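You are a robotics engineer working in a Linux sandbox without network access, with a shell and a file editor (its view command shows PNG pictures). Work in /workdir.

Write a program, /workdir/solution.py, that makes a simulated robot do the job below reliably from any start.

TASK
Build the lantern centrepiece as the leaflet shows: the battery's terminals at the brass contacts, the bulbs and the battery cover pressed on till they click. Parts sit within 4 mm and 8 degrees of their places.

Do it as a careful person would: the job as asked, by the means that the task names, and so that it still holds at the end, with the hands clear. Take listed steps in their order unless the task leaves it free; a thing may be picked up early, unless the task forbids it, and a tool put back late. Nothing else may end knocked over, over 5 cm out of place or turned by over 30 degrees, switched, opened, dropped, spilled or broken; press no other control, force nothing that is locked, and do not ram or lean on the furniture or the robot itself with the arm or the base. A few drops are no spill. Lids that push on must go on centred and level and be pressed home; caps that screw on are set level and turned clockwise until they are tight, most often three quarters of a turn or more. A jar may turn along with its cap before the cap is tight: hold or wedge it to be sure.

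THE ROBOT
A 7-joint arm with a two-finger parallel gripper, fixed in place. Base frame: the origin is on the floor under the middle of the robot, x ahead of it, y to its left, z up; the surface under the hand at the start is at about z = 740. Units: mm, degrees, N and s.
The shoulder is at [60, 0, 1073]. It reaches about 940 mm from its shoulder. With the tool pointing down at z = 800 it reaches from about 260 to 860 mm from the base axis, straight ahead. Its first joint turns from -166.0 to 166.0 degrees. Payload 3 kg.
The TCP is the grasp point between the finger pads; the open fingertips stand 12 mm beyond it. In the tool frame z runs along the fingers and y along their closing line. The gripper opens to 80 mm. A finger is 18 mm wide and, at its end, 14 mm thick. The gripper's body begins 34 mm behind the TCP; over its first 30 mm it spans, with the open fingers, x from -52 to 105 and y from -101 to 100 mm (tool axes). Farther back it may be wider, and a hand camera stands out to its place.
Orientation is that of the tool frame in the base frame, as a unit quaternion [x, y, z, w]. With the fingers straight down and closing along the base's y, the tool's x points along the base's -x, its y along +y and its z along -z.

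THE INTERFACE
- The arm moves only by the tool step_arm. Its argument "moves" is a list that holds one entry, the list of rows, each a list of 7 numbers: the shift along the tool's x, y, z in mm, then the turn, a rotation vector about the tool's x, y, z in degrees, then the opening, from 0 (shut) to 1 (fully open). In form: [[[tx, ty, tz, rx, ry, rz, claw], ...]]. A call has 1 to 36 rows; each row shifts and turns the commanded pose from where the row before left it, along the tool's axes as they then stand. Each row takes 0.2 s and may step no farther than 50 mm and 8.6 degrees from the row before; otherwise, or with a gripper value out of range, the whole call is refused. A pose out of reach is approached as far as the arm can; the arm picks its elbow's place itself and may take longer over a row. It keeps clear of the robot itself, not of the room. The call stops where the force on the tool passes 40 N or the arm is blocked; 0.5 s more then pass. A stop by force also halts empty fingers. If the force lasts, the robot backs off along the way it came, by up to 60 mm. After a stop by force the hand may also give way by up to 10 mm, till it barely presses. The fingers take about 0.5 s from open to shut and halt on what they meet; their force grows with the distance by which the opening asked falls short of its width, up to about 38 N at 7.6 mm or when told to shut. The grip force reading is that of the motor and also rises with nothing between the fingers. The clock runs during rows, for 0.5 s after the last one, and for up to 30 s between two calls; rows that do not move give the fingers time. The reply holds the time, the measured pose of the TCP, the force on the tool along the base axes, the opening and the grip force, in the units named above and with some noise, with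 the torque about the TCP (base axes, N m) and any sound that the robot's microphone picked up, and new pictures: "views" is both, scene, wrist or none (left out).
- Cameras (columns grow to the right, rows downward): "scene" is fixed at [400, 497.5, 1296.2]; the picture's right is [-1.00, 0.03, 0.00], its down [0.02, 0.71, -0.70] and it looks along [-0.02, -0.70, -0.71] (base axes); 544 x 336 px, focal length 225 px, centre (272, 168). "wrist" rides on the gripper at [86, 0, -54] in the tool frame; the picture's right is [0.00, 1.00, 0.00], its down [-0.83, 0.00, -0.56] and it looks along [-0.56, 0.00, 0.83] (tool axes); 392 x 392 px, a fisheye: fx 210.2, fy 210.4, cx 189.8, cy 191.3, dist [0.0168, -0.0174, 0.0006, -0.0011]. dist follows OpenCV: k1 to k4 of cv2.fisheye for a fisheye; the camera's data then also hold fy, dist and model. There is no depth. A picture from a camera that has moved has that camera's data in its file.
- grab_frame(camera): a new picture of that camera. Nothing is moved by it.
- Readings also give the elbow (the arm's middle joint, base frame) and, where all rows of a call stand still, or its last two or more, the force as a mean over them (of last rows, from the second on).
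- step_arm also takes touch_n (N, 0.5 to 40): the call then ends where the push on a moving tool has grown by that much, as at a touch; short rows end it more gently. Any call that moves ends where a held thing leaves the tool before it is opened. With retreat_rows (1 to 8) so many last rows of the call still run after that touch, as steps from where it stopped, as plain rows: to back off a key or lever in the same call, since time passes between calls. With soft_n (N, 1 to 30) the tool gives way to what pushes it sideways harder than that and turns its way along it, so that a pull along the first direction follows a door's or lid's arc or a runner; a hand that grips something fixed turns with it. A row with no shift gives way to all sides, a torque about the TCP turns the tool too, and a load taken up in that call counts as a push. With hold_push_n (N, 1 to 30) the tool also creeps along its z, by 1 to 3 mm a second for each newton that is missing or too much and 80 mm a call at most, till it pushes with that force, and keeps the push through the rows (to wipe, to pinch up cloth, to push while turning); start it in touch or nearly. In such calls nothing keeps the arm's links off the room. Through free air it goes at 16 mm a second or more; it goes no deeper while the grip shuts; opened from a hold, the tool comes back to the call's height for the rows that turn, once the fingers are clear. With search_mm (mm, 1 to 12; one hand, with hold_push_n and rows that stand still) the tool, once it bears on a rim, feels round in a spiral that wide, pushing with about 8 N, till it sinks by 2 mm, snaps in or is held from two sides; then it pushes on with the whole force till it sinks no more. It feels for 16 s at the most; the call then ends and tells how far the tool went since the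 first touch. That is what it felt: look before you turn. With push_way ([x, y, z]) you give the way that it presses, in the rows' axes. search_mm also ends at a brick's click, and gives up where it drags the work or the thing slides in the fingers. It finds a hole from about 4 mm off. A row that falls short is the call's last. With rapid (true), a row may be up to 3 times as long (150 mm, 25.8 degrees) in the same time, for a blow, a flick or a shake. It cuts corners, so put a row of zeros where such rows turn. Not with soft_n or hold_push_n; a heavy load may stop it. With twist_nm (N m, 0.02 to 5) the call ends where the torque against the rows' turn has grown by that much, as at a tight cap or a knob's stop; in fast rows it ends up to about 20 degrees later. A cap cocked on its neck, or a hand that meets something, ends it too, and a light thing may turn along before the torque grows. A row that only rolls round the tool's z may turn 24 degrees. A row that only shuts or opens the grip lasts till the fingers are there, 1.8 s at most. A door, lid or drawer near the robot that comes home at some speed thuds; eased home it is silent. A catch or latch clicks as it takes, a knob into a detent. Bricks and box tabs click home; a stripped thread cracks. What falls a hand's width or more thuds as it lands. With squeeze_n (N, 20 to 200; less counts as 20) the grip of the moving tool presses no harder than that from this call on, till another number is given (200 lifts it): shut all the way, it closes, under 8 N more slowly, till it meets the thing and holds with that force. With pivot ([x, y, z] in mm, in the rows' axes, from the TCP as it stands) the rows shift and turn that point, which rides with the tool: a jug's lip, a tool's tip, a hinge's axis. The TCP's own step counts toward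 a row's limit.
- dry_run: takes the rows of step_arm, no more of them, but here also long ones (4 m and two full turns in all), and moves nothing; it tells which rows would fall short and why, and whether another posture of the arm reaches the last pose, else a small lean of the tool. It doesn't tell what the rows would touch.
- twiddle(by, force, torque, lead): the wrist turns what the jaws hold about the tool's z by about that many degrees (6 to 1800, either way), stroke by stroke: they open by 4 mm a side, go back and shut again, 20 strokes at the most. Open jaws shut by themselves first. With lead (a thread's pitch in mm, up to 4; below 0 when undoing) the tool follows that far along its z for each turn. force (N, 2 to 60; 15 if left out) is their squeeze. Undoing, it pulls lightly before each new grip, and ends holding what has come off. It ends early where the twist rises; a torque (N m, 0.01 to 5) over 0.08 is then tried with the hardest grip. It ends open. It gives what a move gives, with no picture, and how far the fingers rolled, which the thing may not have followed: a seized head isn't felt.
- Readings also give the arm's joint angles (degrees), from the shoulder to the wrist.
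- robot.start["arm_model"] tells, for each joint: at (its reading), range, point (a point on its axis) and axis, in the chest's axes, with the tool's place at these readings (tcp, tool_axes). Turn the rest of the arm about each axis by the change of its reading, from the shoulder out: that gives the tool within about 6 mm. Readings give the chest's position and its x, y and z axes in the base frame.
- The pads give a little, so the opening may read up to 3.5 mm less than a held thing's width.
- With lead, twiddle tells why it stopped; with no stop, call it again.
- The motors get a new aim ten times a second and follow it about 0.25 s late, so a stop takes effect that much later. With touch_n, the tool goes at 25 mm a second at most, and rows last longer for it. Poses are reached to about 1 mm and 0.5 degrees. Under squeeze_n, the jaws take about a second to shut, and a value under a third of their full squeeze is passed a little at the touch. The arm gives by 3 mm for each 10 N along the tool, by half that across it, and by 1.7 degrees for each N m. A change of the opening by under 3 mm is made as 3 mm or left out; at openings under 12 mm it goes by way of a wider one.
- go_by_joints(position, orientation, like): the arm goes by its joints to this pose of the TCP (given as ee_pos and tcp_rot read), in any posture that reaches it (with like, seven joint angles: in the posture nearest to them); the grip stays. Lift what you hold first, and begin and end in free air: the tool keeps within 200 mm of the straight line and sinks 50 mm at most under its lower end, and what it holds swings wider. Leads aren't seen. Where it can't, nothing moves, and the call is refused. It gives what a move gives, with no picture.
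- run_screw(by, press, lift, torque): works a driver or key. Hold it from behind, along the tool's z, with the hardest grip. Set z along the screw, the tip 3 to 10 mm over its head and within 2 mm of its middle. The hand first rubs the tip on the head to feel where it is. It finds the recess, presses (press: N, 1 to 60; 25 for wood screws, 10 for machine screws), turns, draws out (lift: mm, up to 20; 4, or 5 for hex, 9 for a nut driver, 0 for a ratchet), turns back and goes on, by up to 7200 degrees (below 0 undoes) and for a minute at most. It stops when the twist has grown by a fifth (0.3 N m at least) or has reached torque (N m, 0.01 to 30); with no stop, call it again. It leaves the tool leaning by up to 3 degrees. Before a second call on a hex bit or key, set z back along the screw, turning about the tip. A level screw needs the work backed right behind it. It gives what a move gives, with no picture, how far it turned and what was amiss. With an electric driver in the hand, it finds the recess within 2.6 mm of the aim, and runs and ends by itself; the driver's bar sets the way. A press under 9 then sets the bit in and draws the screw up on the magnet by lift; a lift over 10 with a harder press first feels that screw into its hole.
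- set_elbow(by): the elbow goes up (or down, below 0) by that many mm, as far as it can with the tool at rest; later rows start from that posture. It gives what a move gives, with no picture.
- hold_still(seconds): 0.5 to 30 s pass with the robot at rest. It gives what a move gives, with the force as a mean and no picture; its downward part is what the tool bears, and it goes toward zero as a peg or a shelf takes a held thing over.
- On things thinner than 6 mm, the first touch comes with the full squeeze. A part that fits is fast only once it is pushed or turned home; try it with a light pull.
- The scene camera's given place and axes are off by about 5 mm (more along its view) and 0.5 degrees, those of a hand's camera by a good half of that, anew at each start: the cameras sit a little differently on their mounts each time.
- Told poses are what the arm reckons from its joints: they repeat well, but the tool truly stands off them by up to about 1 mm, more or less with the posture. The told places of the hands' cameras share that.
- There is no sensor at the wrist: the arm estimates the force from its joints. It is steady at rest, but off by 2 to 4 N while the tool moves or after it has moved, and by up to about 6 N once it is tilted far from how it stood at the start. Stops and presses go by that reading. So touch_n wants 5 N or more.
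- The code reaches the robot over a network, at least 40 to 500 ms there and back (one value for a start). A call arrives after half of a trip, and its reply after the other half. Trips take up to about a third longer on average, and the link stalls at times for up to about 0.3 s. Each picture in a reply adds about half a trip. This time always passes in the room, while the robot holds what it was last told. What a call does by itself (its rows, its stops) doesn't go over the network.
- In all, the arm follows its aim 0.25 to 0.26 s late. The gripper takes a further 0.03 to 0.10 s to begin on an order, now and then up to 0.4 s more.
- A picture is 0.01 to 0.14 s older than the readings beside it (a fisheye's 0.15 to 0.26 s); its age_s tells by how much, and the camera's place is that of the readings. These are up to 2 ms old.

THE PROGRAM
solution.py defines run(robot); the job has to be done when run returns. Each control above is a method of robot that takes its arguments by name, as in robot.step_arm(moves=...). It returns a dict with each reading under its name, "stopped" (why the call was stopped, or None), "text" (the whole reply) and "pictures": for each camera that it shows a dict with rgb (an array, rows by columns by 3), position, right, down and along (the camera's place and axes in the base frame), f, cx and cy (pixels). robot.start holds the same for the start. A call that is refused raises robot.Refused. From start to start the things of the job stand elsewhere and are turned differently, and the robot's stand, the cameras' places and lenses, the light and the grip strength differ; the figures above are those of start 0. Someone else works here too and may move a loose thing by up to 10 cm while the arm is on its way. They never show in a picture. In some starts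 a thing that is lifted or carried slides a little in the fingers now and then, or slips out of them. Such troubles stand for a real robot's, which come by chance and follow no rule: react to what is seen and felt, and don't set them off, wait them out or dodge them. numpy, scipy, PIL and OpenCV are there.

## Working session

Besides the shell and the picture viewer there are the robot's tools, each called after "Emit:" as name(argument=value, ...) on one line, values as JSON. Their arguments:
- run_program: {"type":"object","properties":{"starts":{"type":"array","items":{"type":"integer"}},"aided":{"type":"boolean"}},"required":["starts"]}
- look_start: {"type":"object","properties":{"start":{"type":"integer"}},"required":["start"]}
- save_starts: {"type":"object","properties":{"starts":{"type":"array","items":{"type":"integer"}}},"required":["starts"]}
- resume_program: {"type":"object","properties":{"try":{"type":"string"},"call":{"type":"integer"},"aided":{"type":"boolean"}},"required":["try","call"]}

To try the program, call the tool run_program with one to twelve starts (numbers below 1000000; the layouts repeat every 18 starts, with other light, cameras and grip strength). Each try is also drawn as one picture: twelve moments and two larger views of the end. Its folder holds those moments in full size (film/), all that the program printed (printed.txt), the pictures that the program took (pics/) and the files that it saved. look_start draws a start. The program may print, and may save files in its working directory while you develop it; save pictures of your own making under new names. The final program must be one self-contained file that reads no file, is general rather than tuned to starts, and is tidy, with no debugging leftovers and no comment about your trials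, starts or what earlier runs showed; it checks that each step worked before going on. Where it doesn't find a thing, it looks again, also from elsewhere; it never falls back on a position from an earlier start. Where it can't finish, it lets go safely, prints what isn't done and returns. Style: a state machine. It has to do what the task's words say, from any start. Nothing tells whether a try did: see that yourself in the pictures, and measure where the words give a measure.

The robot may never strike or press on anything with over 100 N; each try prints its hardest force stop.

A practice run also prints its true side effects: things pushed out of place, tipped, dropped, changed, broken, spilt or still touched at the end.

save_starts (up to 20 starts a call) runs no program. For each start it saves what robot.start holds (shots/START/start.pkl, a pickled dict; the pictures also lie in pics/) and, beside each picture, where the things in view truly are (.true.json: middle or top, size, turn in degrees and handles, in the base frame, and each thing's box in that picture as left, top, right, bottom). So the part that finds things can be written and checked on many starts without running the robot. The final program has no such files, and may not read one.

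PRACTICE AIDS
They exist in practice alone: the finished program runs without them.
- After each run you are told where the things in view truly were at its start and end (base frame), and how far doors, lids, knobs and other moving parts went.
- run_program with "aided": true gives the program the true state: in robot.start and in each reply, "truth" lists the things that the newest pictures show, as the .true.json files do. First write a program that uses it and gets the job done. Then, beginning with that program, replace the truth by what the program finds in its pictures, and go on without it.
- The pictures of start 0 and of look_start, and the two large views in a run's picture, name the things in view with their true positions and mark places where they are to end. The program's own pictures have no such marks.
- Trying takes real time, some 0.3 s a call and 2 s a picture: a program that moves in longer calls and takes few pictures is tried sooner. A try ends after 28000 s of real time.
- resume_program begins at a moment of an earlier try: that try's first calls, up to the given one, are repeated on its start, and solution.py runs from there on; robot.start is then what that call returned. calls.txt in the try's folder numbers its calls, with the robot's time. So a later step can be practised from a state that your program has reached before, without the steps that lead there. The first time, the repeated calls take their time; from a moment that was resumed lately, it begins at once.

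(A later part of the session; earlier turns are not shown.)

```bash
cd /workdir && cat build.sh && wc -l src/*.py && cat src/a_geom.py src/b_view.py
```

```text
#!/bin/sh
cd /workdir; cat src/[a-y]_*.py > prog.py; cp prog.py solution.py; for f in "$@"; do cat $f >> solution.py; done
  225 src/a_geom.py
  192 src/b_view.py
  273 src/c_find.py
  116 src/d_arm.py
  195 src/e_plan.py
  533 src/f_job.py
 1534 total
"""Builds the lantern centrepiece: battery, cover, stems, bulbs, lanterns.

The hand camera finds the parts by colour and fits their known shapes to the
edges in its pictures. A state machine then fetches, fits and checks one part
after the other. Poses are 4 x 4 matrices in the base frame (mm, degrees).
"""
from collections import Counter
from dataclasses import dataclass
from enum import Enum, auto
from functools import lru_cache
from itertools import product

import cv2
import numpy as np
from numpy.linalg import inv, norm
from scipy.spatial import ConvexHull, KDTree
from scipy.spatial.transform import Rotation

# ---------------------------------------------------------------- poses

UP = np.array([0.0, 0.0, 1.0])


def shift(x=0.0, y=0.0, z=0.0):
    pose = np.eye(4)
    pose[:3, 3] = x, y, z
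    return pose


def turn(x=0.0, y=0.0, z=0.0):
    pose = np.eye(4)
    pose[:3, :3] = cv2.Rodrigues(np.radians([x, y, z], dtype=float))[0]
    return pose


def nudged(pose, step, pivot=None):
    """The pose shifted and turned by six numbers, given in its parent's axes."""
    pivot = pose[:3, 3] if pivot is None else pivot
    return shift(*(pivot + step[:3])) @ turn(*step[3:6]) @ shift(*-pivot) @ pose


def difference(start, end):
    """The six numbers that nudge one pose into the other."""
    spin = Rotation.from_matrix(end[:3, :3] @ start[:3, :3].T).as_rotvec(degrees=True)
    return np.r_[end[:3, 3] - start[:3, 3], spin]


def apply(pose, points):
    return np.asarray(points, float) @ pose[:3, :3].T + pose[:3, 3]


def unit(vectors):
    return vectors / np.maximum(norm(vectors, axis=-1, keepdims=True), 1e-9)


def heading(vector):
    return np.degrees(np.arctan2(vector[1], vector[0]))


def angle(a, b):
    return np.degrees(np.arccos(np.clip(unit(a) @ unit(b), -1, 1)))


def hand(yaw, tilt=0.0):
    """Fingers down and the camera looking toward yaw; a positive tilt raises the camera."""
    return turn(z=yaw) @ turn(y=180 + tilt)


# ---------------------------------------------------------------- shapes

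class Piece:
    """A convex solid of one colour, with points strung along its edges."""

    def __init__(self, colour, corners, spacing=2.0, creases=False):
        self.colour, self.corners = colour, np.array(corners, float)
        self.centre = (self.corners.min(0) + self.corners.max(0)) / 2
        self.radius = norm(self.corners - self.centre, axis=1).max()
        hull = ConvexHull(self.corners)
        self.planes = np.unique(hull.equations.round(5), axis=0)
        edges = []
        for face, others in enumerate(hull.neighbors):
            for k, other in enumerate(others):
                planes = hull.equations[[face, other]]
                bend = planes[0, :3] @ planes[1, :3]
                if other < face or bend > 0.9999:
                    continue
                a, b = self.corners[np.delete(hull.simplices[face], k)]
                count = round(norm(b - a) / spacing + 0.25)
                for along in (np.arange(count) + 0.5) / max(count, 1):
                    edges.append((a + (b - a) * along, unit(b - a), planes, creases and bend < 0.5))
        self.points, self.tangents, self.faces, self.crease = map(np.array, zip(*edges))

    def outline(self, eye):
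        """Edge points that show from the eye, their tangents, and which are creases."""
        front = (self.faces @ np.r_[eye, 1] > 0).sum(1)
        keep = (front == 1) | (front == 2) & self.crease
        points, tangents = self.points[keep], self.tangents[keep]
        sense = np.sign((np.cross(tangents, points - eye) * (points - self.centre)).sum(1))
        return points, tangents * sense[:, None], front[keep] == 2

    def hides(self, eye, points, margin=0.02):
        """Which of the points lie in or behind this piece, as seen from the eye."""
        near = self.planes @ np.r_[eye, 1] - margin
        far = points @ self.planes[:, :3].T + self.planes[:, 3] - margin
        with np.errstate(divide="ignore", invalid="ignore"):
            crossing = near / (near - far)
        enters = np.where(near > 0, crossing, 0).max(1)
        leaves = np.where(far > 0, crossing, 1).min(1)
        return ~((near > 0) & (far > 0)).any(1) & (enters <= leaves)


def box(xs, ys, zs):
    return list(product(xs, ys, zs))


def lathe(*profile, at=(0, 0), sides=28):
    """Corners of a round body with this profile of (radius, height)."""
    turns = np.linspace(0, 2 * np.pi, sides, endpoint=False)
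    return [(at[0] + r * np.cos(a), at[1] + r * np.sin(a), z) for r, z in profile for a in turns]


def rod(radius, bottom, top, **options):
    return lathe((radius, bottom), (radius, top), **options)


TABLE = 740.0
FOOT_TOP = 27.8
SOCKET_FLOOR = 7.8
HOLES = [(x, 30.4) for x in (-140, -70, 0, 70, 140)]
POCKET_Y = -22.5
HEAD_TOP = {"short stem": 50.0, "medium stem": 75.0, "long stem": 100.0}
LANTERNS = ("white lantern", "yellow lantern", "red lantern")
PIN = 8.0


def foot_shape():
    face = FOOT_TOP + 0.05, FOOT_TOP + 0.1
    holes = [Piece("hole", rod(6, *face, at=hole, sides=20)) for hole in HOLES]
    pocket = [Piece("hole", box((-x, x), (POCKET_Y - y, POCKET_Y + y), face), 4)
              for x, y in ((25.5, 14), (13, 25))]
    return [Piece("wood", box((-169.7, 169.7), (-57.35, 57.35), (0, FOOT_TOP)), 8)] + holes + pocket


def battery_shape():
    return [Piece("navy", box((-23.3, 20.5), (-12.55, 12.55), (0.3, 16)), creases=True),
            Piece("yellow", box((8.5, 20.8), (-12.8, 12.8), (16.05, 16.1)))]


def cover_shape():
    return [Piece("black", box((-29.8, 29.8), (-28.8, 28.8), (2.8, 5.8)), 3),
            Piece("black", box((-15.6, 15.6), (-6.5, 6.5), (5.8, 19.7)), creases=True)]


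def stem_shape(top):
    return [Piece("brass", rod(5.75, 0.3, top - 11.6, sides=20)),
            Piece("brass", rod(13.75, top - 11.6, top - 0.6), creases=True),
            Piece("black", rod(3.8, top - 0.6, top + PIN - 0.3, sides=12))]


def bulb_shape():
    dome = [(5.7, 16.2)] + [(5.7 * np.cos(a), 23 + 5.4 * np.sin(a)) for a in np.radians([0, 25, 50, 72])]
    return [Piece("white", rod(7.6, 0.6, 16.2, sides=24)), Piece("cream", lathe(*dome, sides=16), 1.5)]


def lantern_shape(colour):
    arc = np.radians(np.linspace(-66, 66, 11))
    globe = lathe(*zip(27 * np.cos(arc), 23.5 + 23.3 * np.sin(arc) / np.sin(arc[-1])), sides=24)
    return [Piece(colour, globe, 5)] + [Piece("hole", rod(8.8, z, z + 0.05, sides=20), 2) for z in (0.1, 46.85)]


SHAPES = {
    "foot": foot_shape(), "battery": battery_shape(), "cover": cover_shape(), "bulb": bulb_shape(),
    **{kind: stem_shape(top) for kind, top in HEAD_TOP.items()},
    **{kind: lantern_shape(kind.split()[0]) for kind in LANTERNS},
    "holder": [Piece("black", box((-120, 120), (-25, 25), (0, 20)), 8)],
    "leaflet": [Piece("paper", box((-210, 210), (0, 190), (0,)) + box((-210, 210), (153, 190), (265,)), 12)],
}

MOUNT = shift(86.2, 0, -53.4) @ turn(y=-34.22) @ turn(z=90)


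@lru_cache(maxsize=None)
def fingertips(gap):
    """The black tips, without the outline of their soft pads."""
    pieces = []
    for side in (-1, 1):
        y = side * (gap / 2 + np.array([0, 3.2, 8.9]))
        pieces += [Piece("black", box((-9.8, 9.4), y[[0, 2]], (-4.25, 9.6)), 1.2),
                   Piece(None, box((-10, 9.5), y[:2] - [0.1 * side, 0], (-4.4, 9.7)), 10)]
    return pieces


@lru_cache(maxsize=None)
def hand_shape(gap):
    """The hand as its own camera sees it."""
    pieces = [Piece("hand", box((-40, 22), (-400, 400), (-90, -33)), 50)]
    for side in (-1, 1):
        y = side * (gap / 2 + np.array([0, 14, 10, 27]))
        pieces += [Piece("hand", box((-9, 9), y[:2], (-6, 9.6)), 10),
                   Piece("hand", box((-9, 9), y[[2, 1]], (-5,)) + box((-9, 9), y[2:], (-24, -34)), 10)]
    return pieces


def extent(shape):
    corners = np.vstack([piece.corners for piece in shape])
    return corners.min(0), corners.max(0)


MIDDLE = {kind: np.mean(extent(shape), axis=0) for kind, shape in SHAPES.items()}


@dataclass(eq=False)
class Thing:
    kind: str
    pose: np.ndarray

    @property
    def shape(self):
        return SHAPES[self.kind]

    @property
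    def centre(self):
        return apply(self.pose, MIDDLE[self.kind])


# ---------------------------------------------------------------- pictures

class View:
    """One picture of the hand camera, with the poses of the tool and of what it held."""

    def __init__(self, picture, gap, mount, held=None):
        self.image = np.asarray(picture["rgb"], np.float32)
        self.focal = np.array([picture["f"], picture["fy"]])
        self.middle = np.array([picture["cx"], picture["cy"]])
        self.dist = picture["dist"]
        told = shift(*picture["position"])
        axes = np.array([picture["right"], picture["down"], picture["along"]]).T
        told[:3, :3] = Rotation.from_matrix(axes).as_matrix()
        self.tool = told @ inv(MOUNT)
        self.gap, self.mount = gap, mount
        self.held = held and Thing(held.kind, self.tool @ held.pose)

    @property
    def camera(self):
        return self.tool @ self.mount

    def pixels(self, points):
        """Where points, given in the camera's frame, fall in the picture."""
        radial = np.maximum(norm(points[..., :2], axis=-1), 1e-9)
        theta = np.arctan2(radial, points[..., 2])
        bent = theta * np.polyval([*self.dist[::-1], 1], theta ** 2)
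        return self.middle + self.focal * points[..., :2] * (bent / radial)[..., None]

    def rays(self, pixels):
        """The directions, in the camera's frame, that these pixels look along."""
        flat = (np.asarray(pixels, float) - self.middle) / self.focal
        theta = bent = norm(flat, axis=-1, keepdims=True)
        for _ in range(3):
            theta = bent / np.polyval([*self.dist[::-1], 1], theta ** 2)
        return np.concatenate([unit(flat) * np.sin(theta), np.cos(theta)], axis=-1)

    def on_level(self, pixels, z):
        """Where the rays of these pixels meet the level z."""
        eye, rays = self.camera[:3, 3], self.rays(pixels) @ self.camera[:3, :3].T
        return eye + rays * (z - eye[2]) / np.minimum(rays[..., 2:], -0.02)

    def shows(self, points, hand_hides=True):
        """Which points of the camera's frame are in the picture and clear of the hand."""
        pixels = self.pixels(points)
        shown = ((pixels > 4) & (pixels < np.array(self.image.shape[1::-1]) - 5)).all(1)
        shown &= norm(pixels - self.middle, axis=1) < 1.02 * self.focal[0]
        if hand_hides:
            beyond = apply(self.mount, 1000 * unit(points))
            for piece in hand_shape(round(self.gap)):
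                shown &= ~piece.hides(self.mount[:3, 3], beyond, 1.0)
        return shown

    def edge_offsets(self, pixels, normals, contrast, reach):
        """How far along its normal the nearest clear edge lies from each pixel, and its strength."""
        steps = np.arange(-reach - 1.5, reach + 1.51, 0.25)
        sideways = normals[:, ::-1] * [1, -1]
        profile = 0
        for side in (-0.8, 0, 0.8):
            at = ((pixels + side * sideways)[:, None] + normals[:, None] * steps[:, None]).astype(np.float32)
            profile = profile + cv2.remap(self.image, at[..., 0], at[..., 1], cv2.INTER_CUBIC) / 3
        slope, steps = (profile[:, :-6] - profile[:, 6:]) / 1.5, steps[3:-3]
        strength = np.where(contrast.any(1)[:, None], (slope * contrast[:, None]).sum(2), norm(slope, axis=2) / 1.7)
        before, here, after = strength[:, :-2], strength[:, 1:-1], strength[:, 2:]
        peaks = np.where((here >= before) & (here > after), here, 0)
        best = (peaks * np.exp(-(steps[1:-1] / reach) ** 2)).argmax(1)
        before, here, after, peak = (a[np.arange(len(best)), best] for a in (before, here, after, peaks))
        fine = 0.5 * (before - after) / np.minimum(before - 2 * here + after, -1e-6)
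        return steps[best + 1] + 0.25 * np.clip(fine, -1, 1), peak


# Weights of red, green and blue by which a colour stands out; other colours take any edge.
CONTRAST = {"wood": (0.8, 0, -0.8), "hole": (-0.5, -0.4, -0.1), "black": (-0.33, -0.33, -0.33),
            "red": (0.7, -0.4, -0.3), "yellow": (0.4, 0.4, -0.8), "paper": (0.5, 0.3, 0.2)}
EDGE_NOISE = 0.35


class Sighting:
    """A shape in one view; placing(x) is its pose in the camera's frame for the unknowns x."""

    def __init__(self, view, shape, placing, others=(), hand_hides=True):
        self.view, self.shape, self.placing = view, shape, placing
        self.others, self.hand_hides = others, hand_hides

    def measure(self, x, reach):
        pose = self.placing(x)
        eye = inv(pose)[:3, 3]
        found = []
        for piece in (piece for piece in self.shape if piece.colour):
            points, tangents, crease = piece.outline(eye)
            keep = np.ones(len(points), bool)
            for other in self.shape:
                if other is not piece:
                    keep &= ~other.hides(eye, points)
            contrast = np.outer(~crease, CONTRAST.get(piece.colour, (0, 0, 0)))
            found.append(np.hstack([points, tangents, contrast])[keep])
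        found = np.vstack(found)
        seen = apply(pose, found[:, :3])
        keep = self.view.shows(seen, self.hand_hides)
        keep &= ~hidden(self.view.camera[:3, 3], apply(self.view.camera, seen), self.others)
        self.points, tangents, contrast = np.hsplit(found[keep], 3)
        self.found = self.normals = np.zeros((0, 2))
        self.strength = np.zeros(0)
        if keep.any():
            pixels = self.view.pixels(seen[keep])
            along = unit(self.view.pixels(apply(pose, self.points + 0.1 * tangents)) - pixels)
            self.normals = along[:, ::-1] * [1, -1]
            offsets, self.strength = self.view.edge_offsets(pixels, self.normals, contrast, reach)
            self.found = pixels + self.normals * offsets[:, None]
        self.clear = self.strength > 2.0

    def errors(self, x):
        pixels = self.view.pixels(apply(self.placing(x), self.points))
        return ((pixels - self.found) * self.normals).sum(1)[self.clear]

    def support(self, x):
        """The share of the shape's visible edges that the picture shows in their places."""
        self.measure(x, 3)
        agreement = np.exp(-self.errors(x) ** 2) * np.minimum(self.strength[self.clear] / 6, 1)
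        return agreement.sum() / max(len(self.points), 20)


def hidden(eye, points, things, margin=1.5):
    """Which points are covered by any of the things, as seen from the eye."""
    covered = np.zeros(len(points), bool)
    for thing in things:
        back = inv(thing.pose)
        local_eye, local = apply(back, eye), apply(back, points)
        rays = unit(local - local_eye)
        for piece in thing.shape:
            close = norm(np.cross(rays, piece.centre - local_eye), axis=1) < piece.radius + margin
            if close.any() and piece.colour != "hole":
                covered[close] |= piece.hides(local_eye, local[close], margin)
    return covered


def fit(sightings, spread, reaches):
    """The unknowns that lay the shapes on the pictures' edges, and the support in each sighting."""
    spread = np.maximum(spread, 1e-4)
    x = np.zeros(len(spread))

    def errors(at):
        return np.concatenate([sighting.errors(at) for sighting in sightings])

    for reach in reaches:
        for sighting in sightings:
            sighting.measure(x, reach)
        error = errors(x)
        slopes = np.stack([errors(x + step) - error for step in 0.01 * np.eye(len(x))], 1) / 0.01
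        step = np.zeros(len(x))
        for scale in reach * np.array([0.8, 0.5, 0.3, 0.25, 0.25]):
            weighted = slopes.T / (1 + ((error + slopes @ step) / scale) ** 2) / (2 * EDGE_NOISE) ** 2
            step = -np.linalg.solve(weighted @ slopes + np.diag(spread ** -2), weighted @ error + x / spread ** 2)
        x = x + step
    return x, np.array([sighting.support(x) for sighting in sightings])


def locate(thing, views, spread, others=(), reaches=(5, 3, 2, 1.5), pivot=None):
    """The thing's pose refined in these views, and its support in each."""
    pivot = thing.centre if pivot is None else pivot

    def sighting(view):
        back = inv(view.camera)
        return Sighting(view, thing.shape, lambda x: back @ nudged(thing.pose, x, pivot),
                        [*others, view.held] if view.held else others)

    x, support = fit([sighting(view) for view in views], np.array(spread, float), reaches)
    return nudged(thing.pose, x, pivot), support


def locate_in_hand(held, views, spread, reaches=(3, 2, 1.5)):
    """Like locate, for a thing whose pose is given in the tool's frame."""
    def sighting(view):
        back = inv(view.mount)
        return Sighting(view, held.shape, lambda x: back @ nudged(held.pose, x, np.zeros(3)))

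    x, support = fit([sighting(view) for view in views], np.array(spread, float), reaches)
    return nudged(held.pose, x, np.zeros(3)), support.mean()


def calibrate(foot, views, others):
    """The camera's true mount and the foot's pose, from the fingertips and the foot seen from all sides."""
    sightings = []
    for view in views:
        sightings += [
            Sighting(view, fingertips(round(view.gap)), lambda x: inv(nudged(MOUNT, x)), hand_hides=False),
            Sighting(view, foot.shape, lambda x, tool=view.tool: inv(tool @ nudged(MOUNT, x)) @ nudged(foot.pose, x[6:]),
                     others)]
    spread = np.array([3, 3, 3, 0.3, 0.3, 0.3, 5, 5, 2, 0, 0, 3])
    x, support = fit(sightings, spread, (12, 8, 5, 3, 2, 1.5, 1.5))
    return nudged(MOUNT, x), nudged(foot.pose, x[6:]), np.median(support[1::2])
```

```bash
cd /workdir && cat src/c_find.py src/d_arm.py
```

```text
# ---------------------------------------------------------------- finding things

ON_TABLE = (6, 6, 0.7, 0, 0, 15)
TRUSTED = 0.31
# The kinds that a patch of these colours may be.
FAMILIES = [
    (("red",), ("red lantern",)),
    (("yellow",), ("yellow lantern",)),
    (("brass",), tuple(HEAD_TOP)),
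    (("navy", "yellow"), ("battery",)),
    (("white",), ("white lantern",)),
    (("white", "cream"), ("bulb",)),
    (("black",), ("cover", "holder")),
    (("wood",), ("foot",)),
]


def resting(kind, attitude):
    """The pose of a thing turned like this, with its middle over the origin and its lowest point on z = 0."""
    pose = attitude @ shift(*-MIDDLE[kind])
    return shift(z=-min(apply(pose, piece.corners)[:, 2].min() for piece in SHAPES[kind])) @ pose


@lru_cache(maxsize=None)
def resting_poses(kind):
    """The ways in which a kind may rest on the table, up to its turn: (pose, does the turn show)."""
    if kind in HEAD_TOP:
        attitudes = [(turn(), False), (turn(y=90 - np.degrees(np.arctan(8.5 / (HEAD_TOP[kind] - 12)))), True)]
    elif kind == "bulb" or kind in LANTERNS:
        attitudes = [(turn(), False), (turn(y=90), True)]
    else:
        attitudes = [(turn(), True)]
    return [(resting(kind, attitude), shows) for attitude, shows in attitudes]


def table_colour(views):
    """The colour of the bare table: the commonest grey among the lighter pixels that look down."""
    samples = []
    for view in views:
        grid = np.array(list(product(range(60, 330, 6), range(40, 230, 6))))
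        samples.append(view.image[grid[:, 1], grid[:, 0]])
    samples = np.vstack(samples)
    grey = samples[np.ptp(samples, axis=1) < 0.22 * samples.mean(1)]
    light = grey[grey.mean(1) > 0.65 * np.percentile(grey.mean(1), 85)]
    return np.median(light, axis=0)


def filled(mask):
    outlines, _ = cv2.findContours(mask.astype(np.uint8), cv2.RETR_EXTERNAL, cv2.CHAIN_APPROX_SIMPLE)
    return cv2.drawContours(np.zeros(mask.shape, np.uint8), outlines, -1, 1, cv2.FILLED) > 0


def grown(mask, pixels):
    return cv2.dilate(mask.astype(np.uint8), np.ones((2 * pixels + 1,) * 2, np.uint8)) > 0


class Overview:
    """A picture from well above the table, sorted into colours."""

    def __init__(self, view, white, table):
        self.view, self.table = view, table
        self.back, self.eye = inv(view.camera), view.camera[:3, 3]
        self.size = view.image.shape[:2]
        pixels = np.mgrid[:self.size[0], :self.size[1]][::-1].transpose(1, 2, 0)
        rays = view.rays(pixels[::2, ::2])
        shown = view.shows(1000 * rays.reshape(-1, 3)).reshape(rays.shape[:2])
        shown &= rays @ view.camera[2, :3] < -0.45
        self.shown = ~grown(cv2.resize((~shown).astype(np.uint8), self.size[::-1]), 2)
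        if view.held:
            self.shown &= ~grown(self.paint(view.held), 6)
        self.colours = self.sort_colours(cv2.GaussianBlur(view.image, (0, 0), 0.7) / white)

    def sort_colours(self, image):
        r, g, b = (image + 0.05).transpose(2, 0, 1)
        warm, red, light = (r - b) / (r + b), (r - g) / (r + g), image.mean(2)
        plain = self.shown & (abs(warm) < 0.035)
        dither = np.where(np.indices(self.size).sum(0) % 2, 255, 0)
        levels = np.where(plain, np.clip(150 * light, 1, 254), dither).astype(np.uint8)

        def against_table(span):
            window = 2 * int(span * self.view.focal[0] / (self.eye[2] - self.table) / 2) + 1
            return 150 * light / np.clip(cv2.medianBlur(levels, min(window, 151)), 40, 200)

        near, wide = against_table(55), against_table(130)
        clipped = self.view.image[..., 0] > 248
        return {
            "red": (red > 0.28) & (warm > 0.3),
            "wood": (warm > 0.1) & ((red > 0.3 * warm) | clipped) & (red < 0.33),
            "yellow": (warm > 0.2) & (red < 0.3 * warm + 0.01) & (wide > 0.45),
            "brass": ((warm > 0.16) | clipped & (warm > 0.04)) & (red < 0.4 * warm + 0.02),
            "cream": (warm > 0.045) & (warm < 0.22) & (near > 0.85) & (wide > 0.7),
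            "white": (abs(warm) < 0.1) & (wide > 0.8) & ((near > 1.1) | (wide > 1.2) | (warm > 0.025) & (near > 0.9)),
            "navy": filled(~grown(~grown((warm < -0.035) & (wide < 0.95), 2), 2)),
            "black": (wide < 0.62) & (warm > -0.08) & (warm < 0.17),
            "hole": wide < 0.8,
            "light": light > 0.75,
            "table": plain & (light > 0.45) & (near > 0.8) & (near < 1.15),
            "paper": (light > 1.17) | (warm > 0.03) & (light > 0.85),
        }

    def paint(self, thing):
        """For each pixel, the number (from 1) of the thing's piece that it would show."""
        canvas = np.zeros(self.size, np.uint8)
        pose = self.back @ thing.pose
        eye = inv(pose)[:3, 3]
        for number, piece in enumerate(thing.shape, 1):
            if piece.colour == "hole" and thing.shape[0].hides(eye, piece.centre[None])[0]:
                continue
            points = apply(pose, piece.points if piece.radius > 60 else piece.corners)
            points = points[points[:, 2] > 0]
            if len(points):
                outline = cv2.convexHull((8 * self.view.pixels(points)).round().astype(np.int32))
                cv2.fillConvexPoly(canvas, outline, number, shift=3)
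        return canvas

    def shows_table_at(self, spot):
        column, row = self.view.pixels(apply(self.back, [*spot[:2], self.table])).round().astype(int)
        near = np.s_[max(row - 15, 0):max(row + 15, 0), max(column - 15, 0):max(column + 15, 0)]
        return (self.shown[near] & self.colours["light"][near]).sum() > 400

    def open_to_view(self, things):
        covered = np.zeros(self.size, bool)
        for thing in things:
            covered |= self.paint(thing) > 0
        return self.shown & ~grown(covered, 1)

    def sees(self, thing, others=()):
        """Whether nearly all of the thing is in the picture, near enough and not covered."""
        corners = apply(thing.pose, np.vstack([piece.corners[::3 if len(piece.corners) > 8 else 1]
                                               for piece in thing.shape]))
        columns, rows = self.view.pixels(apply(self.back, corners)).round().astype(int).T
        inside = self.shown[np.clip(rows, 0, self.size[0] - 1), np.clip(columns, 0, self.size[1] - 1)]
        if inside.mean() < 0.85 or norm(thing.centre - self.eye) > 520:
            return False
        return (inside & ~hidden(self.eye, corners + 2 * UP, others, 0)).mean() > 0.8

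    def likeness(self, thing, free):
        """How well the colours inside the thing's outline are its own, and those around it are not."""
        canvas = self.paint(thing)
        inside = np.flatnonzero((canvas > 0) & free)
        around = np.flatnonzero(grown(canvas, 3) & ~grown(canvas, 1) & free)
        if not len(inside) or not len(around):
            return 0.0
        own = [self.colours[piece.colour] for piece in thing.shape]
        right = sum(mask.flat[inside[canvas.flat[inside] == number]].sum() for number, mask in enumerate(own, 1))
        return right / len(inside) * (1 - own[0].flat[around].mean())

    def laid_over(self, thing, free, patch):
        """The thing shifted on the table till its middle in the picture is that of the patch."""
        for _ in range(2):
            where = np.flatnonzero(self.paint(thing))
            where = where[free.flat[where]]
            if len(where):
                middles = [np.mean(np.unravel_index(p, self.size), axis=1)[::-1] for p in (where, patch)]
                spots = self.view.on_level(middles, thing.centre[2])
                thing.pose = shift(*(spots[1] - spots[0])) @ thing.pose
        return thing

    def explanations(self, patch, kinds, free):
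        """Things that would look like this patch of pixels."""
        pixels = np.transpose(np.unravel_index(patch, self.size))[:, ::-1]
        for kind in kinds:
            for pose, turn_shows in resting_poses(kind):
                spot = self.view.on_level(pixels.mean(0), self.table + apply(pose, MIDDLE[kind])[2])
                place = shift(spot[0], spot[1], self.table)
                if not 0.45 < len(patch) / max(np.count_nonzero(self.paint(Thing(kind, place @ pose))), 1) < 1.9:
                    continue
                yaws = [0]
                if turn_shows:
                    outline = self.view.on_level(pixels, spot[2])[:, :2].astype(np.float32)
                    yaws = cv2.minAreaRect(outline)[2] + np.arange(0, 360, 90 if kind in ("foot", "holder") else 30)
                guesses = [self.laid_over(Thing(kind, place @ turn(z=yaw) @ pose), free, patch) for yaw in yaws]
                rough = [self.likeness(guess, free) for guess in guesses]
                for k in np.argsort(rough)[::-1][:4 if kind == "cover" else 2]:
                    if rough[k] > max(0.25, max(rough) - 0.1):
                        yield guesses[k]

    def leaflet_guesses(self):
        """Leaflets that stand on a long straight border of a big pale patch, facing the robot."""
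        mask = ~grown(~grown(self.colours["paper"] & self.shown, 2), 4)
        outlines, _ = cv2.findContours(grown(mask, 2).astype(np.uint8), cv2.RETR_EXTERNAL, cv2.CHAIN_APPROX_NONE)
        for outline in outlines:
            if cv2.contourArea(outline) > 2500:
                spots = self.view.on_level(outline[:, 0], self.table)[:, :2].astype(np.float32)
                corners = cv2.approxPolyDP(cv2.convexHull(spots, clockwise=True), 8, True)[:, 0]
                for left, right in zip(np.roll(corners, -1, axis=0), corners):
                    yaw = heading(right - left)
                    if 130 < norm(right - left) < 460 and angle(turn(z=yaw)[:2, 1], left + right) < 55:
                        for end, side in ((left, 1), (right, -1)):
                            yield Thing("leaflet", shift(*end, self.table) @ turn(z=yaw) @ shift(x=210 * side))

    def guesses(self, known, wanted):
        """Things of the wanted kinds that may explain what the known ones leave over in this picture."""
        free = self.open_to_view(known)
        for colours, kinds in FAMILIES:
            mask = np.any([self.colours[colour] for colour in colours], axis=0) & free
            mask = filled(~grown(~grown(mask, 1), 1)) & free
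            _, labels, stats, _ = cv2.connectedComponentsWithStats(mask.astype(np.uint8))
            for label in 1 + np.flatnonzero(stats[1:, cv2.CC_STAT_AREA] > 25):
                patch = labels == label
                rim = grown(patch, 5) & ~grown(patch, 2) & free
                if rim.any() and self.colours["table"][rim].mean() > 0.4:
                    yield from self.explanations(np.flatnonzero(patch), [k for k in kinds if k in wanted], free)


def alike(a, b, distance=5):
    """Whether two guesses are the same thing in the same pose."""
    axis = 0 if a.kind in ("foot", "holder", "battery", "cover") else 2
    askew = angle(a.pose[:3, axis], b.pose[:3, axis])
    if a.kind in ("holder", "cover") + LANTERNS:
        askew = min(askew, 180 - askew)
    return a.kind == b.kind and norm(a.centre - b.centre) < distance and askew < 20


def overlap(a, b):
    """Whether two things would stand inside each other."""
    def reaches_into(one, other):
        points = apply(inv(other.pose) @ one.pose, [piece.centre for piece in one.shape])
        return any(((points @ piece.planes[:, :3].T + piece.planes[:, 3]).max(1) < 3).any() for piece in other.shape)
    return reaches_into(a, b) or reaches_into(b, a)


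def trust(thing, overviews, others):
    """Refines the thing's pose in the pictures that show it, and tells how well two or more bear it out."""
    overviews = [overview for overview in overviews if overview.sees(thing, others)]
    overviews = sorted(overviews, key=lambda overview: norm(overview.eye - thing.centre))[:4]
    if len(overviews) < 2 or np.median([o.likeness(thing, o.shown) for o in overviews]) < 0.12:
        return 0.0
    thing.pose, support = locate(thing, [o.view for o in overviews], ON_TABLE, others, (4, 2.5, 1.5))
    scores = support * [o.likeness(thing, o.shown) for o in overviews]
    return np.sort(scores)[-3:].prod() ** (1 / min(len(scores), 3))


def find_things(overviews, known, wanted):
    """As many of the wanted things (a count for each kind) as the pictures show, the surest first."""
    found, wanted = [], Counter(wanted)
    for _ in range(2):
        guesses = []
        for overview in overviews:
            for guess in overview.guesses(known + found, +wanted):
                if not any(alike(guess, other, 3) for other in guesses):
                    guesses.append(guess)
        scores = [trust(guess, overviews, known + found) for guess in guesses]
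        for k in np.argsort(scores)[::-1]:
            guess = guesses[k]
            if scores[k] > TRUSTED and wanted[guess.kind] > 0 and not any(overlap(guess, t) for t in known + found):
                found.append(guess)
                wanted[guess.kind] -= 1
        if not +wanted:
            break
    return found


def find_leaflet(overviews):
    """The leaflet whose sheet is pale, with bare table around it, in all the pictures; or None."""
    def score(leaflet):
        inside = around = 0
        for overview in overviews:
            sheet = overview.paint(leaflet) > 0
            pale = overview.colours["paper"]
            inside += (2 * pale[sheet & overview.shown] - 1.0).sum()
            around += pale[grown(sheet, 10) & ~grown(sheet, 2) & overview.shown].sum()
        return inside - 2 * around

    guesses = [guess for overview in overviews for guess in overview.leaflet_guesses()]
    leaflet = max(guesses, key=score, default=None)
    if leaflet is None or score(leaflet) < 2000:
        return None
    views = [overview.view for overview in overviews if overview.paint(leaflet).any()]
    leaflet.pose, _ = locate(leaflet, views, (15, 15, 0.5, 0, 0, 4), reaches=(10, 6, 4, 2))
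    return leaflet


# ---------------------------------------------------------------- the arm

class Trouble(Exception):
    """A move did not go as planned."""


class Kinematics:
    """The arm's joints and the tool's pose, for many poses at once."""

    def __init__(self, start):
        model = start["arm_model"]
        chest = shift(*start["chest position"])
        chest[:3, :3] = np.transpose(start["chest axes"])
        self.rest = np.array(model["at"])
        self.low, self.high = np.transpose(model["range"])
        self.points = apply(chest, model["point"])
        self.axes = unit(np.array(model["axis"]) @ chest[:3, :3].T)
        tool = shift(*model["tcp"])
        tool[:3, :3] = Rotation.from_matrix(np.transpose(model["tool_axes"])).as_matrix()
        self.tool = chest @ tool
        self.shoulder = self.points[0]

    def forward(self, joints):
        """The tool's poses, and a point on each joint's axis and that axis."""
        chain, points, axes = np.tile(np.eye(4), (len(joints), 1, 1)), [], []
        for point, axis, change in zip(self.points, self.axes, np.radians(joints - self.rest).T):
            points.append(chain[:, :3, :3] @ point + chain[:, :3, 3])
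            axes.append(chain[:, :3, :3] @ axis)
            cross = np.cross(np.eye(3), axis)
            change = change[:, None, None]
            chain[:, :3, :3] = chain[:, :3, :3] @ (
                np.eye(3) + np.sin(change) * cross + (1 - np.cos(change)) * (cross @ cross))
            chain[:, :3, 3] = points[-1] - chain[:, :3, :3] @ point
        return chain @ self.tool, np.stack(points, 1), np.stack(axes, 1)

    def inverse(self, tools, like=None):
        """Joints for these poses with the elbow up, and which of the poses they reach with room to spare."""
        if like is None:
            bearing = heading((tools[:, :3, 3] - self.shoulder).T)
            joints = np.tile([0, 25, 0, 115, 0, 40, 0.0], (len(tools), 1))
            joints[:, 0] = bearing
            joints[:, 6] = (bearing + 90 - heading(tools[:, :3, 1].T) + 225) % 360 - 225
        else:
            joints = np.broadcast_to(like, (len(tools), 7)).astype(float)
        for round_ in range(40):
            reached, points, axes = self.forward(joints)
            spin = Rotation.from_matrix(tools[:, :3, :3] @ reached[:, :3, :3].transpose(0, 2, 1)).as_rotvec()
            error = np.hstack([(tools - reached)[:, :3, 3] / 300, spin])[..., None]
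            slopes = np.dstack([np.cross(axes, reached[:, None, :3, 3] - points) / 300, axes])
            ease = 0.5 * (np.maximum(self.low + 20 - joints, 0) - np.maximum(joints - self.high + 20, 0))
            ease[:, 2] -= 0.15 * joints[:, 2]
            ease = np.radians(ease)[..., None] * (round_ < 30)
            across = slopes.transpose(0, 2, 1)
            step = (ease + slopes @ np.linalg.solve(across @ slopes + 1e-3 * np.eye(6), error - across @ ease))[..., 0]
            step *= 0.3 / np.maximum(abs(step).max(1, keepdims=True), 0.3)
            joints = np.clip(joints + np.degrees(step), self.low + 6, self.high - 6)
        return joints, (norm(error[..., 0], axis=1) < 0.002) & (joints[:, 3] > 42)

    def around_shoulder(self, bearing, radius, z):
        return shift(*self.shoulder[:2], z) @ turn(z=bearing) @ shift(radius)

    def polar(self, point):
        offset = (point[:2] - self.shoulder[:2])
        return heading(offset), norm(offset)


class Arm:
    """The robot's controls in terms of poses."""

    def __init__(self, robot):
        self.robot = robot
        self.opening, self.clicks = 1.0, 0
        self.read(robot.start)

    def read(self, reply):
        self.pose = shift(*reply["ee_pos"])
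        self.pose[:3, :3] = Rotation.from_quat(reply["tcp_rot"]).as_matrix()
        self.joints, self.gap = np.array(reply["joint angles"]), reply["finger_gap"]
        self.force = np.array(reply["wrist_force"])
        self.stopped = reply.get("stopped")
        sounds = [line for line in reply.get("text", "").splitlines() if line.startswith("heard")]
        self.clicks += any("snap" in line or "click" in line for line in sounds)

    def step(self, rows, **options):
        rows = [[float(value) for value in row] + [self.opening] for row in rows]
        for first in range(0, len(rows), 36):
            self.read(self.robot.step_arm(moves=[rows[first:first + 36]], views="none", **options))
            if self.stopped:
                break

    def slide(self, goal, pace=25, **options):
        """Moves the tool straight to the goal, by `pace` mm a row; tells whether nothing stopped it."""
        way = goal[:3, 3] - self.pose[:3, 3]
        spin = difference(np.eye(4), inv(self.pose) @ goal)[3:]
        count = max(1, int(np.ceil(max(norm(way) / pace, norm(spin) / 6))))
        self.step([[*(way @ (self.pose @ turn(*spin * k / count))[:3, :3] / count), *spin / count]
                   for k in range(count)], **options)
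        return not self.stopped

    def swing(self, goal, joints):
        """Goes to the goal by the joints, into this posture."""
        try:
            self.read(self.robot.go_by_joints(position=goal[:3, 3].tolist(), like=joints.tolist(),
                                              orientation=Rotation.from_matrix(goal[:3, :3]).as_quat().tolist()))
        except self.robot.Refused as refusal:
            raise Trouble(f"a move was refused: {refusal}") from refusal

    def jaws(self, gap, **options):
        self.opening = float(np.clip(gap / 80, 0, 1))
        self.step(np.zeros((2, 6)), **options)

    def picture(self):
        self.read(self.robot.hold_still(seconds=0.5))
        return self.robot.grab_frame(camera="wrist")["pictures"]["wrist"]
```

```bash
cd /workdir && cat src/e_plan.py && cat t10.py
```

```text
# ---------------------------------------------------------------- grips and free space

GATE = 105
TIP_CORNERS = np.array(box((-9, 9), (0,), (-6, 12)), float)


def tip_depth(tool, up=UP):
    """How far the fingertips reach below the TCP."""
    return -(TIP_CORNERS @ tool[:3, :3].T @ up).min()


@dataclass
class Grip:
    """The tool's pose in a thing's frame, the width held, and how much it is disliked."""
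    pose: np.ndarray
    width: float
    cost: float
    for_fitting: bool = True


def box_grips(floor, sides):
    """Grips on a flat thing from above, with the fingertips `floor` over its underside."""
    for (yaw, width, cost), half_turn, tilt in product(sides, (0, 180), (0, -10, 10, -20, 20, -30, 30, 40)):
        tool = hand(yaw + half_turn, tilt)
        yield Grip(shift(z=floor + tip_depth(tool)) @ tool, width, cost + abs(tilt) / 5)


def round_grips(thing, table):
    """Grips across the axis of a stem, bulb or lantern, standing or lying."""
    def height(tool):
        if thing.kind == "bulb":
            return 1.8 + tip_depth(tool)
        return HEAD_TOP[thing.kind] - 5 if thing.kind in HEAD_TOP else 23.5

    width = 15.5 if thing.kind == "bulb" else 27 if thing.kind in HEAD_TOP else 51
    if thing.pose[2, 2] > 0.8:
        for yaw, tilt in product(range(0, 360, 15), (0, 15, -15, 30, -30, -40, -50, -60, 45)):
            tool = hand(yaw, tilt)
            yield Grip(shift(z=height(tool)) @ tool, width, abs(tilt) / 6)
        return
    upward = heading(thing.pose[2, :3])
    for half_turn, tilt in product((0, 180), (-45, -38, -53, -62, -75, -90, -110, -125, 60, 68, 78, 90, 110, 135)):
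        tool = hand(upward + half_turn, tilt)
        tool = thing.pose @ shift(z=height(tool)) @ tool
        if tool[2, 2] < -0.4:
            tool[2, 3] = max(tool[2, 3], table + 1.6 + tip_depth(tool))
            yield Grip(inv(thing.pose) @ tool, width, abs(tilt + 45) / 6 if tilt < 0 else tilt / 12, abs(tilt) < 95)
    if thing.kind == "bulb":
        for half_turn, tilt in product((90, -90), (0, -15, -28, 15, 30, 45)):
            tool = shift(*thing.centre) @ hand(heading(thing.pose[:3, 2]) + half_turn, tilt)
            tool[2, 3] = table + 1.6 + tip_depth(tool)
            yield Grip(inv(thing.pose) @ tool, 28, 6 + abs(tilt) / 10, False)


def grips(thing, table):
    if thing.kind == "battery":
        return list(box_grips(8.5, [(0, 26, 0), (90, 47, 3)]))
    if thing.kind == "cover":
        return list(box_grips(7.8, [(0, 13.5, 0), (90, 31.5, 3)]))
    return list(round_grips(thing, table))


@lru_cache(maxsize=None)
def skin(kind):
    """Points spread over the surface of a kind."""
    spacing = {"leaflet": 14, "foot": 9, "holder": 9}.get(kind, 5)
    points = []
    for piece in SHAPES[kind]:
        for triangle in piece.corners[ConvexHull(piece.corners).simplices]:
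            count = int(1.5 * np.ptp(triangle, axis=0).max() / spacing) + 1
            points += [np.array([i, j, count - i - j]) / count @ triangle
                       for i in range(count + 1) for j in range(count + 1 - i)]
    points = np.array(points)
    points = points[np.argsort(-norm(points - MIDDLE[kind], axis=1))]
    return points[np.unique((points / spacing).round(), axis=0, return_index=True)[1]]


def cloud(things):
    return np.vstack([np.zeros((0, 3))] + [apply(thing.pose, skin(thing.kind)) for thing in things])


# Boxes in the tool's frame, as ranges of x, y and z: body, connector, camera and its stalk.
BODY = np.array([[(-32, 32), (-103, 103), (-100, -34)], [(-54, -30), (-45, 45), (-105, -47)],
                 [(72, 106), (-20, 20), (-80, -47)], [(30, 95), (-20, 20), (-105, -62)]], float)


def finger_boxes(least, most):
    """The room that the fingers take while their gap goes from `most` to `least`."""
    return np.array([[(-9, 9), sorted([side * (least / 2 + inner), side * (most / 2 + outer)]), z]
                     for side in (-1, 1) for inner, outer, z in ((0, 14.5, (-8, 12)), (5, 28, (-34, -7)))], float)


def held_box(held):
    points = apply(held.pose, skin(held.kind))
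    return np.stack([points.min(0), points.max(0)], 1)[None]


def box_clearance(tools, boxes, points):
    """For each pose of the tool, the least distance (up to 60) from its boxes to the points."""
    least = np.full(len(tools), 60.0)
    middles, halves = boxes.mean(2), np.ptp(boxes, axis=2) / 2
    bound = (norm(middles, axis=1) + norm(halves, axis=1)).max() + 60
    for k, tool in enumerate(tools):
        offsets = points - tool[:3, 3]
        local = offsets[np.einsum("ij,ij->i", offsets, offsets) < bound ** 2] @ tool[:3, :3]
        if len(local):
            outside = np.maximum(abs(local[:, None] - middles) - halves, 0)
            least[k] = min(60, np.sqrt(np.einsum("ijk,ijk->ij", outside, outside).min()))
    return least


def lowest(tools, boxes):
    """The height of the boxes' lowest corner for each pose of the tool."""
    corners = np.vstack([box(*ranges) for ranges in boxes])
    return (tools[:, 2, :3] @ corners.T).min(1) + tools[:, 2, 3]


@dataclass
class Stance:
    """A pose of the tool, the arm's joints for it, and how much it is disliked."""
    tool: np.ndarray
    joints: np.ndarray
    cost: float


class Space:
    """Where the arm can be among the things on the table."""

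    def __init__(self, kinematics, table, things):
        self.kinematics, self.table, self.things = kinematics, table, things

    def arm_clearance(self, joints, points):
        """How far the wrist and the forearm stay from the points, the table and the robot's own column."""
        tools, joint_points, _ = self.kinematics.forward(joints)
        elbow, wrist, flange, tcp = joint_points[:, 3], joint_points[:, 5], joint_points[:, 6], tools[:, :3, 3]
        balls = np.stack([0.4 * tcp + 0.6 * flange, 0.2 * tcp + 0.8 * flange, flange, 1.2 * flange - 0.2 * tcp,
                          wrist, 0.8 * wrist + 0.2 * elbow, 0.6 * wrist + 0.4 * elbow], 1)
        radii = np.array([50, 56, 56, 52, 85, 80, 70])
        least = np.minimum(balls[..., 2] - self.table, norm((balls - self.kinematics.shoulder)[..., :2], axis=2) - 115)
        least[:, 5:] = balls[:, 5:, 2] - self.table
        if len(points):
            least = np.minimum(least, KDTree(points).query(balls, distance_upper_bound=160)[0])
        return (least - radii).min(1)

    def stances(self, tools, width, touched, rise=GATE):
        """For each pose, a Stance if the hand can come down to it and work on `touched` there, else None."""
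        tools = np.array(tools)
        joints, good = self.kinematics.inverse(tools)
        good[good] = self.kinematics.inverse(shift(z=rise) @ tools[good], joints[good])[1] if good.any() else []
        room = np.where(good, lowest(tools, BODY) - self.table, -1)
        everything, others = cloud(self.things), cloud([t for t in self.things if t not in touched])
        fingers = finger_boxes(width, open_gap(width))
        if good.any():
            room[good] = np.minimum(room[good], self.arm_clearance(joints[good], everything))
        for z in (0, 25, 55):
            for boxes, points in ((fingers, others), (BODY, everything)):
                good = room > 3
                room[good] = np.minimum(room[good], box_clearance(shift(z=z) @ tools[good], boxes, points))
        to_limit = np.minimum(joints - self.kinematics.low, self.kinematics.high - joints).min(1)
        costs = (np.maximum(18 - room, 0) ** 2 / 12 + np.maximum(62 - joints[:, 3], 0) / 4
                 + np.maximum(25 - to_limit, 0) / 2 + abs(joints[:, 6] + 30) / 150 + abs(joints[:, 4]) / 60)
        return [Stance(*entry) if fits else None for fits, *entry in zip(room > 3, tools, joints, costs)]

    def route(self, start, start_joints, goal, gap, held):
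        """Two poses over the start and the goal between which the arm swings clear of everything."""
        points = cloud(self.things)
        boxes = np.vstack([BODY, finger_boxes(gap, gap)] + ([held_box(held)] if held else []))
        ends, postures = np.array([start, goal.tool]), np.array([start_joints, goal.joints])
        inward = unit((self.kinematics.shoulder - ends[:, :3, 3]) * [1, 1, 0])
        for level, drawn_in in product(ends[:, 2, 3].min() + np.arange(0, 300, 30), (0, 60, 130)):
            raised = ends.copy()
            raised[:, 2, 3] = np.maximum(raised[:, 2, 3], level)
            far = norm((ends[:, :3, 3] - self.kinematics.shoulder)[:, :2], axis=1) > 640
            raised[:, :3, 3] += drawn_in * inward * far[:, None]
            joints, good = self.kinematics.inverse(raised, postures)
            if not good.all():
                continue
            swing = np.linspace(*joints, 24)
            tools = self.kinematics.forward(swing)[0]
            ramps = np.vstack([np.linspace(end, top, 5)[1:] for end, top in zip(ends, raised)])
            room = np.minimum(box_clearance(tools, boxes, points), lowest(tools, boxes) - self.table - 25)
            if min(room.min(), self.arm_clearance(swing, points).min()) > 20:
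                if not drawn_in or box_clearance(ramps, boxes, points).min() > 8:
                    return raised[0], swing, raised[1]
        raise Trouble("no free way for the arm")


def open_gap(width):
    return min(width + 19, 78)


def best(stances):
    return min(filter(None, stances), key=lambda stance: stance.cost, default=None)


from dev import *
class R: pass
def setup(s):
    r=R(); r.start=pickle.load(open(f'shots/{s-18}/start.pkl','rb')); b=Builder(r); b.table=739.3; b.mount=pickle.load(open('v/cal.pkl','rb'))[s]
    try: W=pickle.load(open(f'v/world{s}.pkl','rb'))
    except FileNotFoundError:
        V=survey(s,b.mount); b.white=table_colour(V[1:7]); OV=[b.overview(v) for v in V]; L=find_leaflet(OV[1:13]); T=[t for t in truth(s) if t.kind!='leaflet']
        for t in T: t.pose=shift(z=-.7)@t.pose
        b.leaflet=L; b.foot=[t for t in T if t.kind=='foot'][0]; b.loose=[t for t in T if t.kind!='foot']
        b.loose+=find_things(OV,b.things(),b.unaccounted()); W=[(t.kind,t.pose) for t in b.things()]; pickle.dump(W,open(f'v/world{s}.pkl','wb'))
    W=[Thing(*w) for w in W]; b.foot,b.leaflet,b.loose=W[0],W[1],W[2:]
    return b
def tilt(T): return round(angle(T[:3,2],-UP)*np.sign(T[2,0]))
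def one(s):
    b=setup(s); out=[]; t0=time.time()
    for _ in range(30):
        st=b.choose()
        if st is not State.APPROACH: break
        p=b.plan; b.loose.remove(p.part)
        if p.aside:
            out.append('ASIDE %s r%d t%d c%d'%(p.part.kind,b.kinematics.polar(p.part.centre)[1],tilt(p.stance.tool),p.cost)); sp=b.free_spots()[0]
            b.loose.append(Thing(p.part.kind,shift(*sp)@turn(z=heading(sp)+150)@resting_poses(p.part.kind)[-1 if p.part.kind=='bulb' else 0][0])); continue
        f=b.fitting_stance(b.slot,Thing(p.part.kind,inv(p.grip.pose)),p.grip.width)
        b.slot.part=Thing(b.slot.kind,b.seat(b.slot)); out.append('%s:%d/%d'%(b.slot.kind[:2]+b.slot.kind[-1],tilt(p.stance.tool),tilt(f.tool))+('!%d'%p.cost if p.cost>12 else ''))
    print(s,st.name,'%ds'%(time.time()-t0),' '.join(out),flush=True)
if __name__=='__main__':
    from multiprocessing import Pool
    Pool(2).map(one,range(18,36),1)
```

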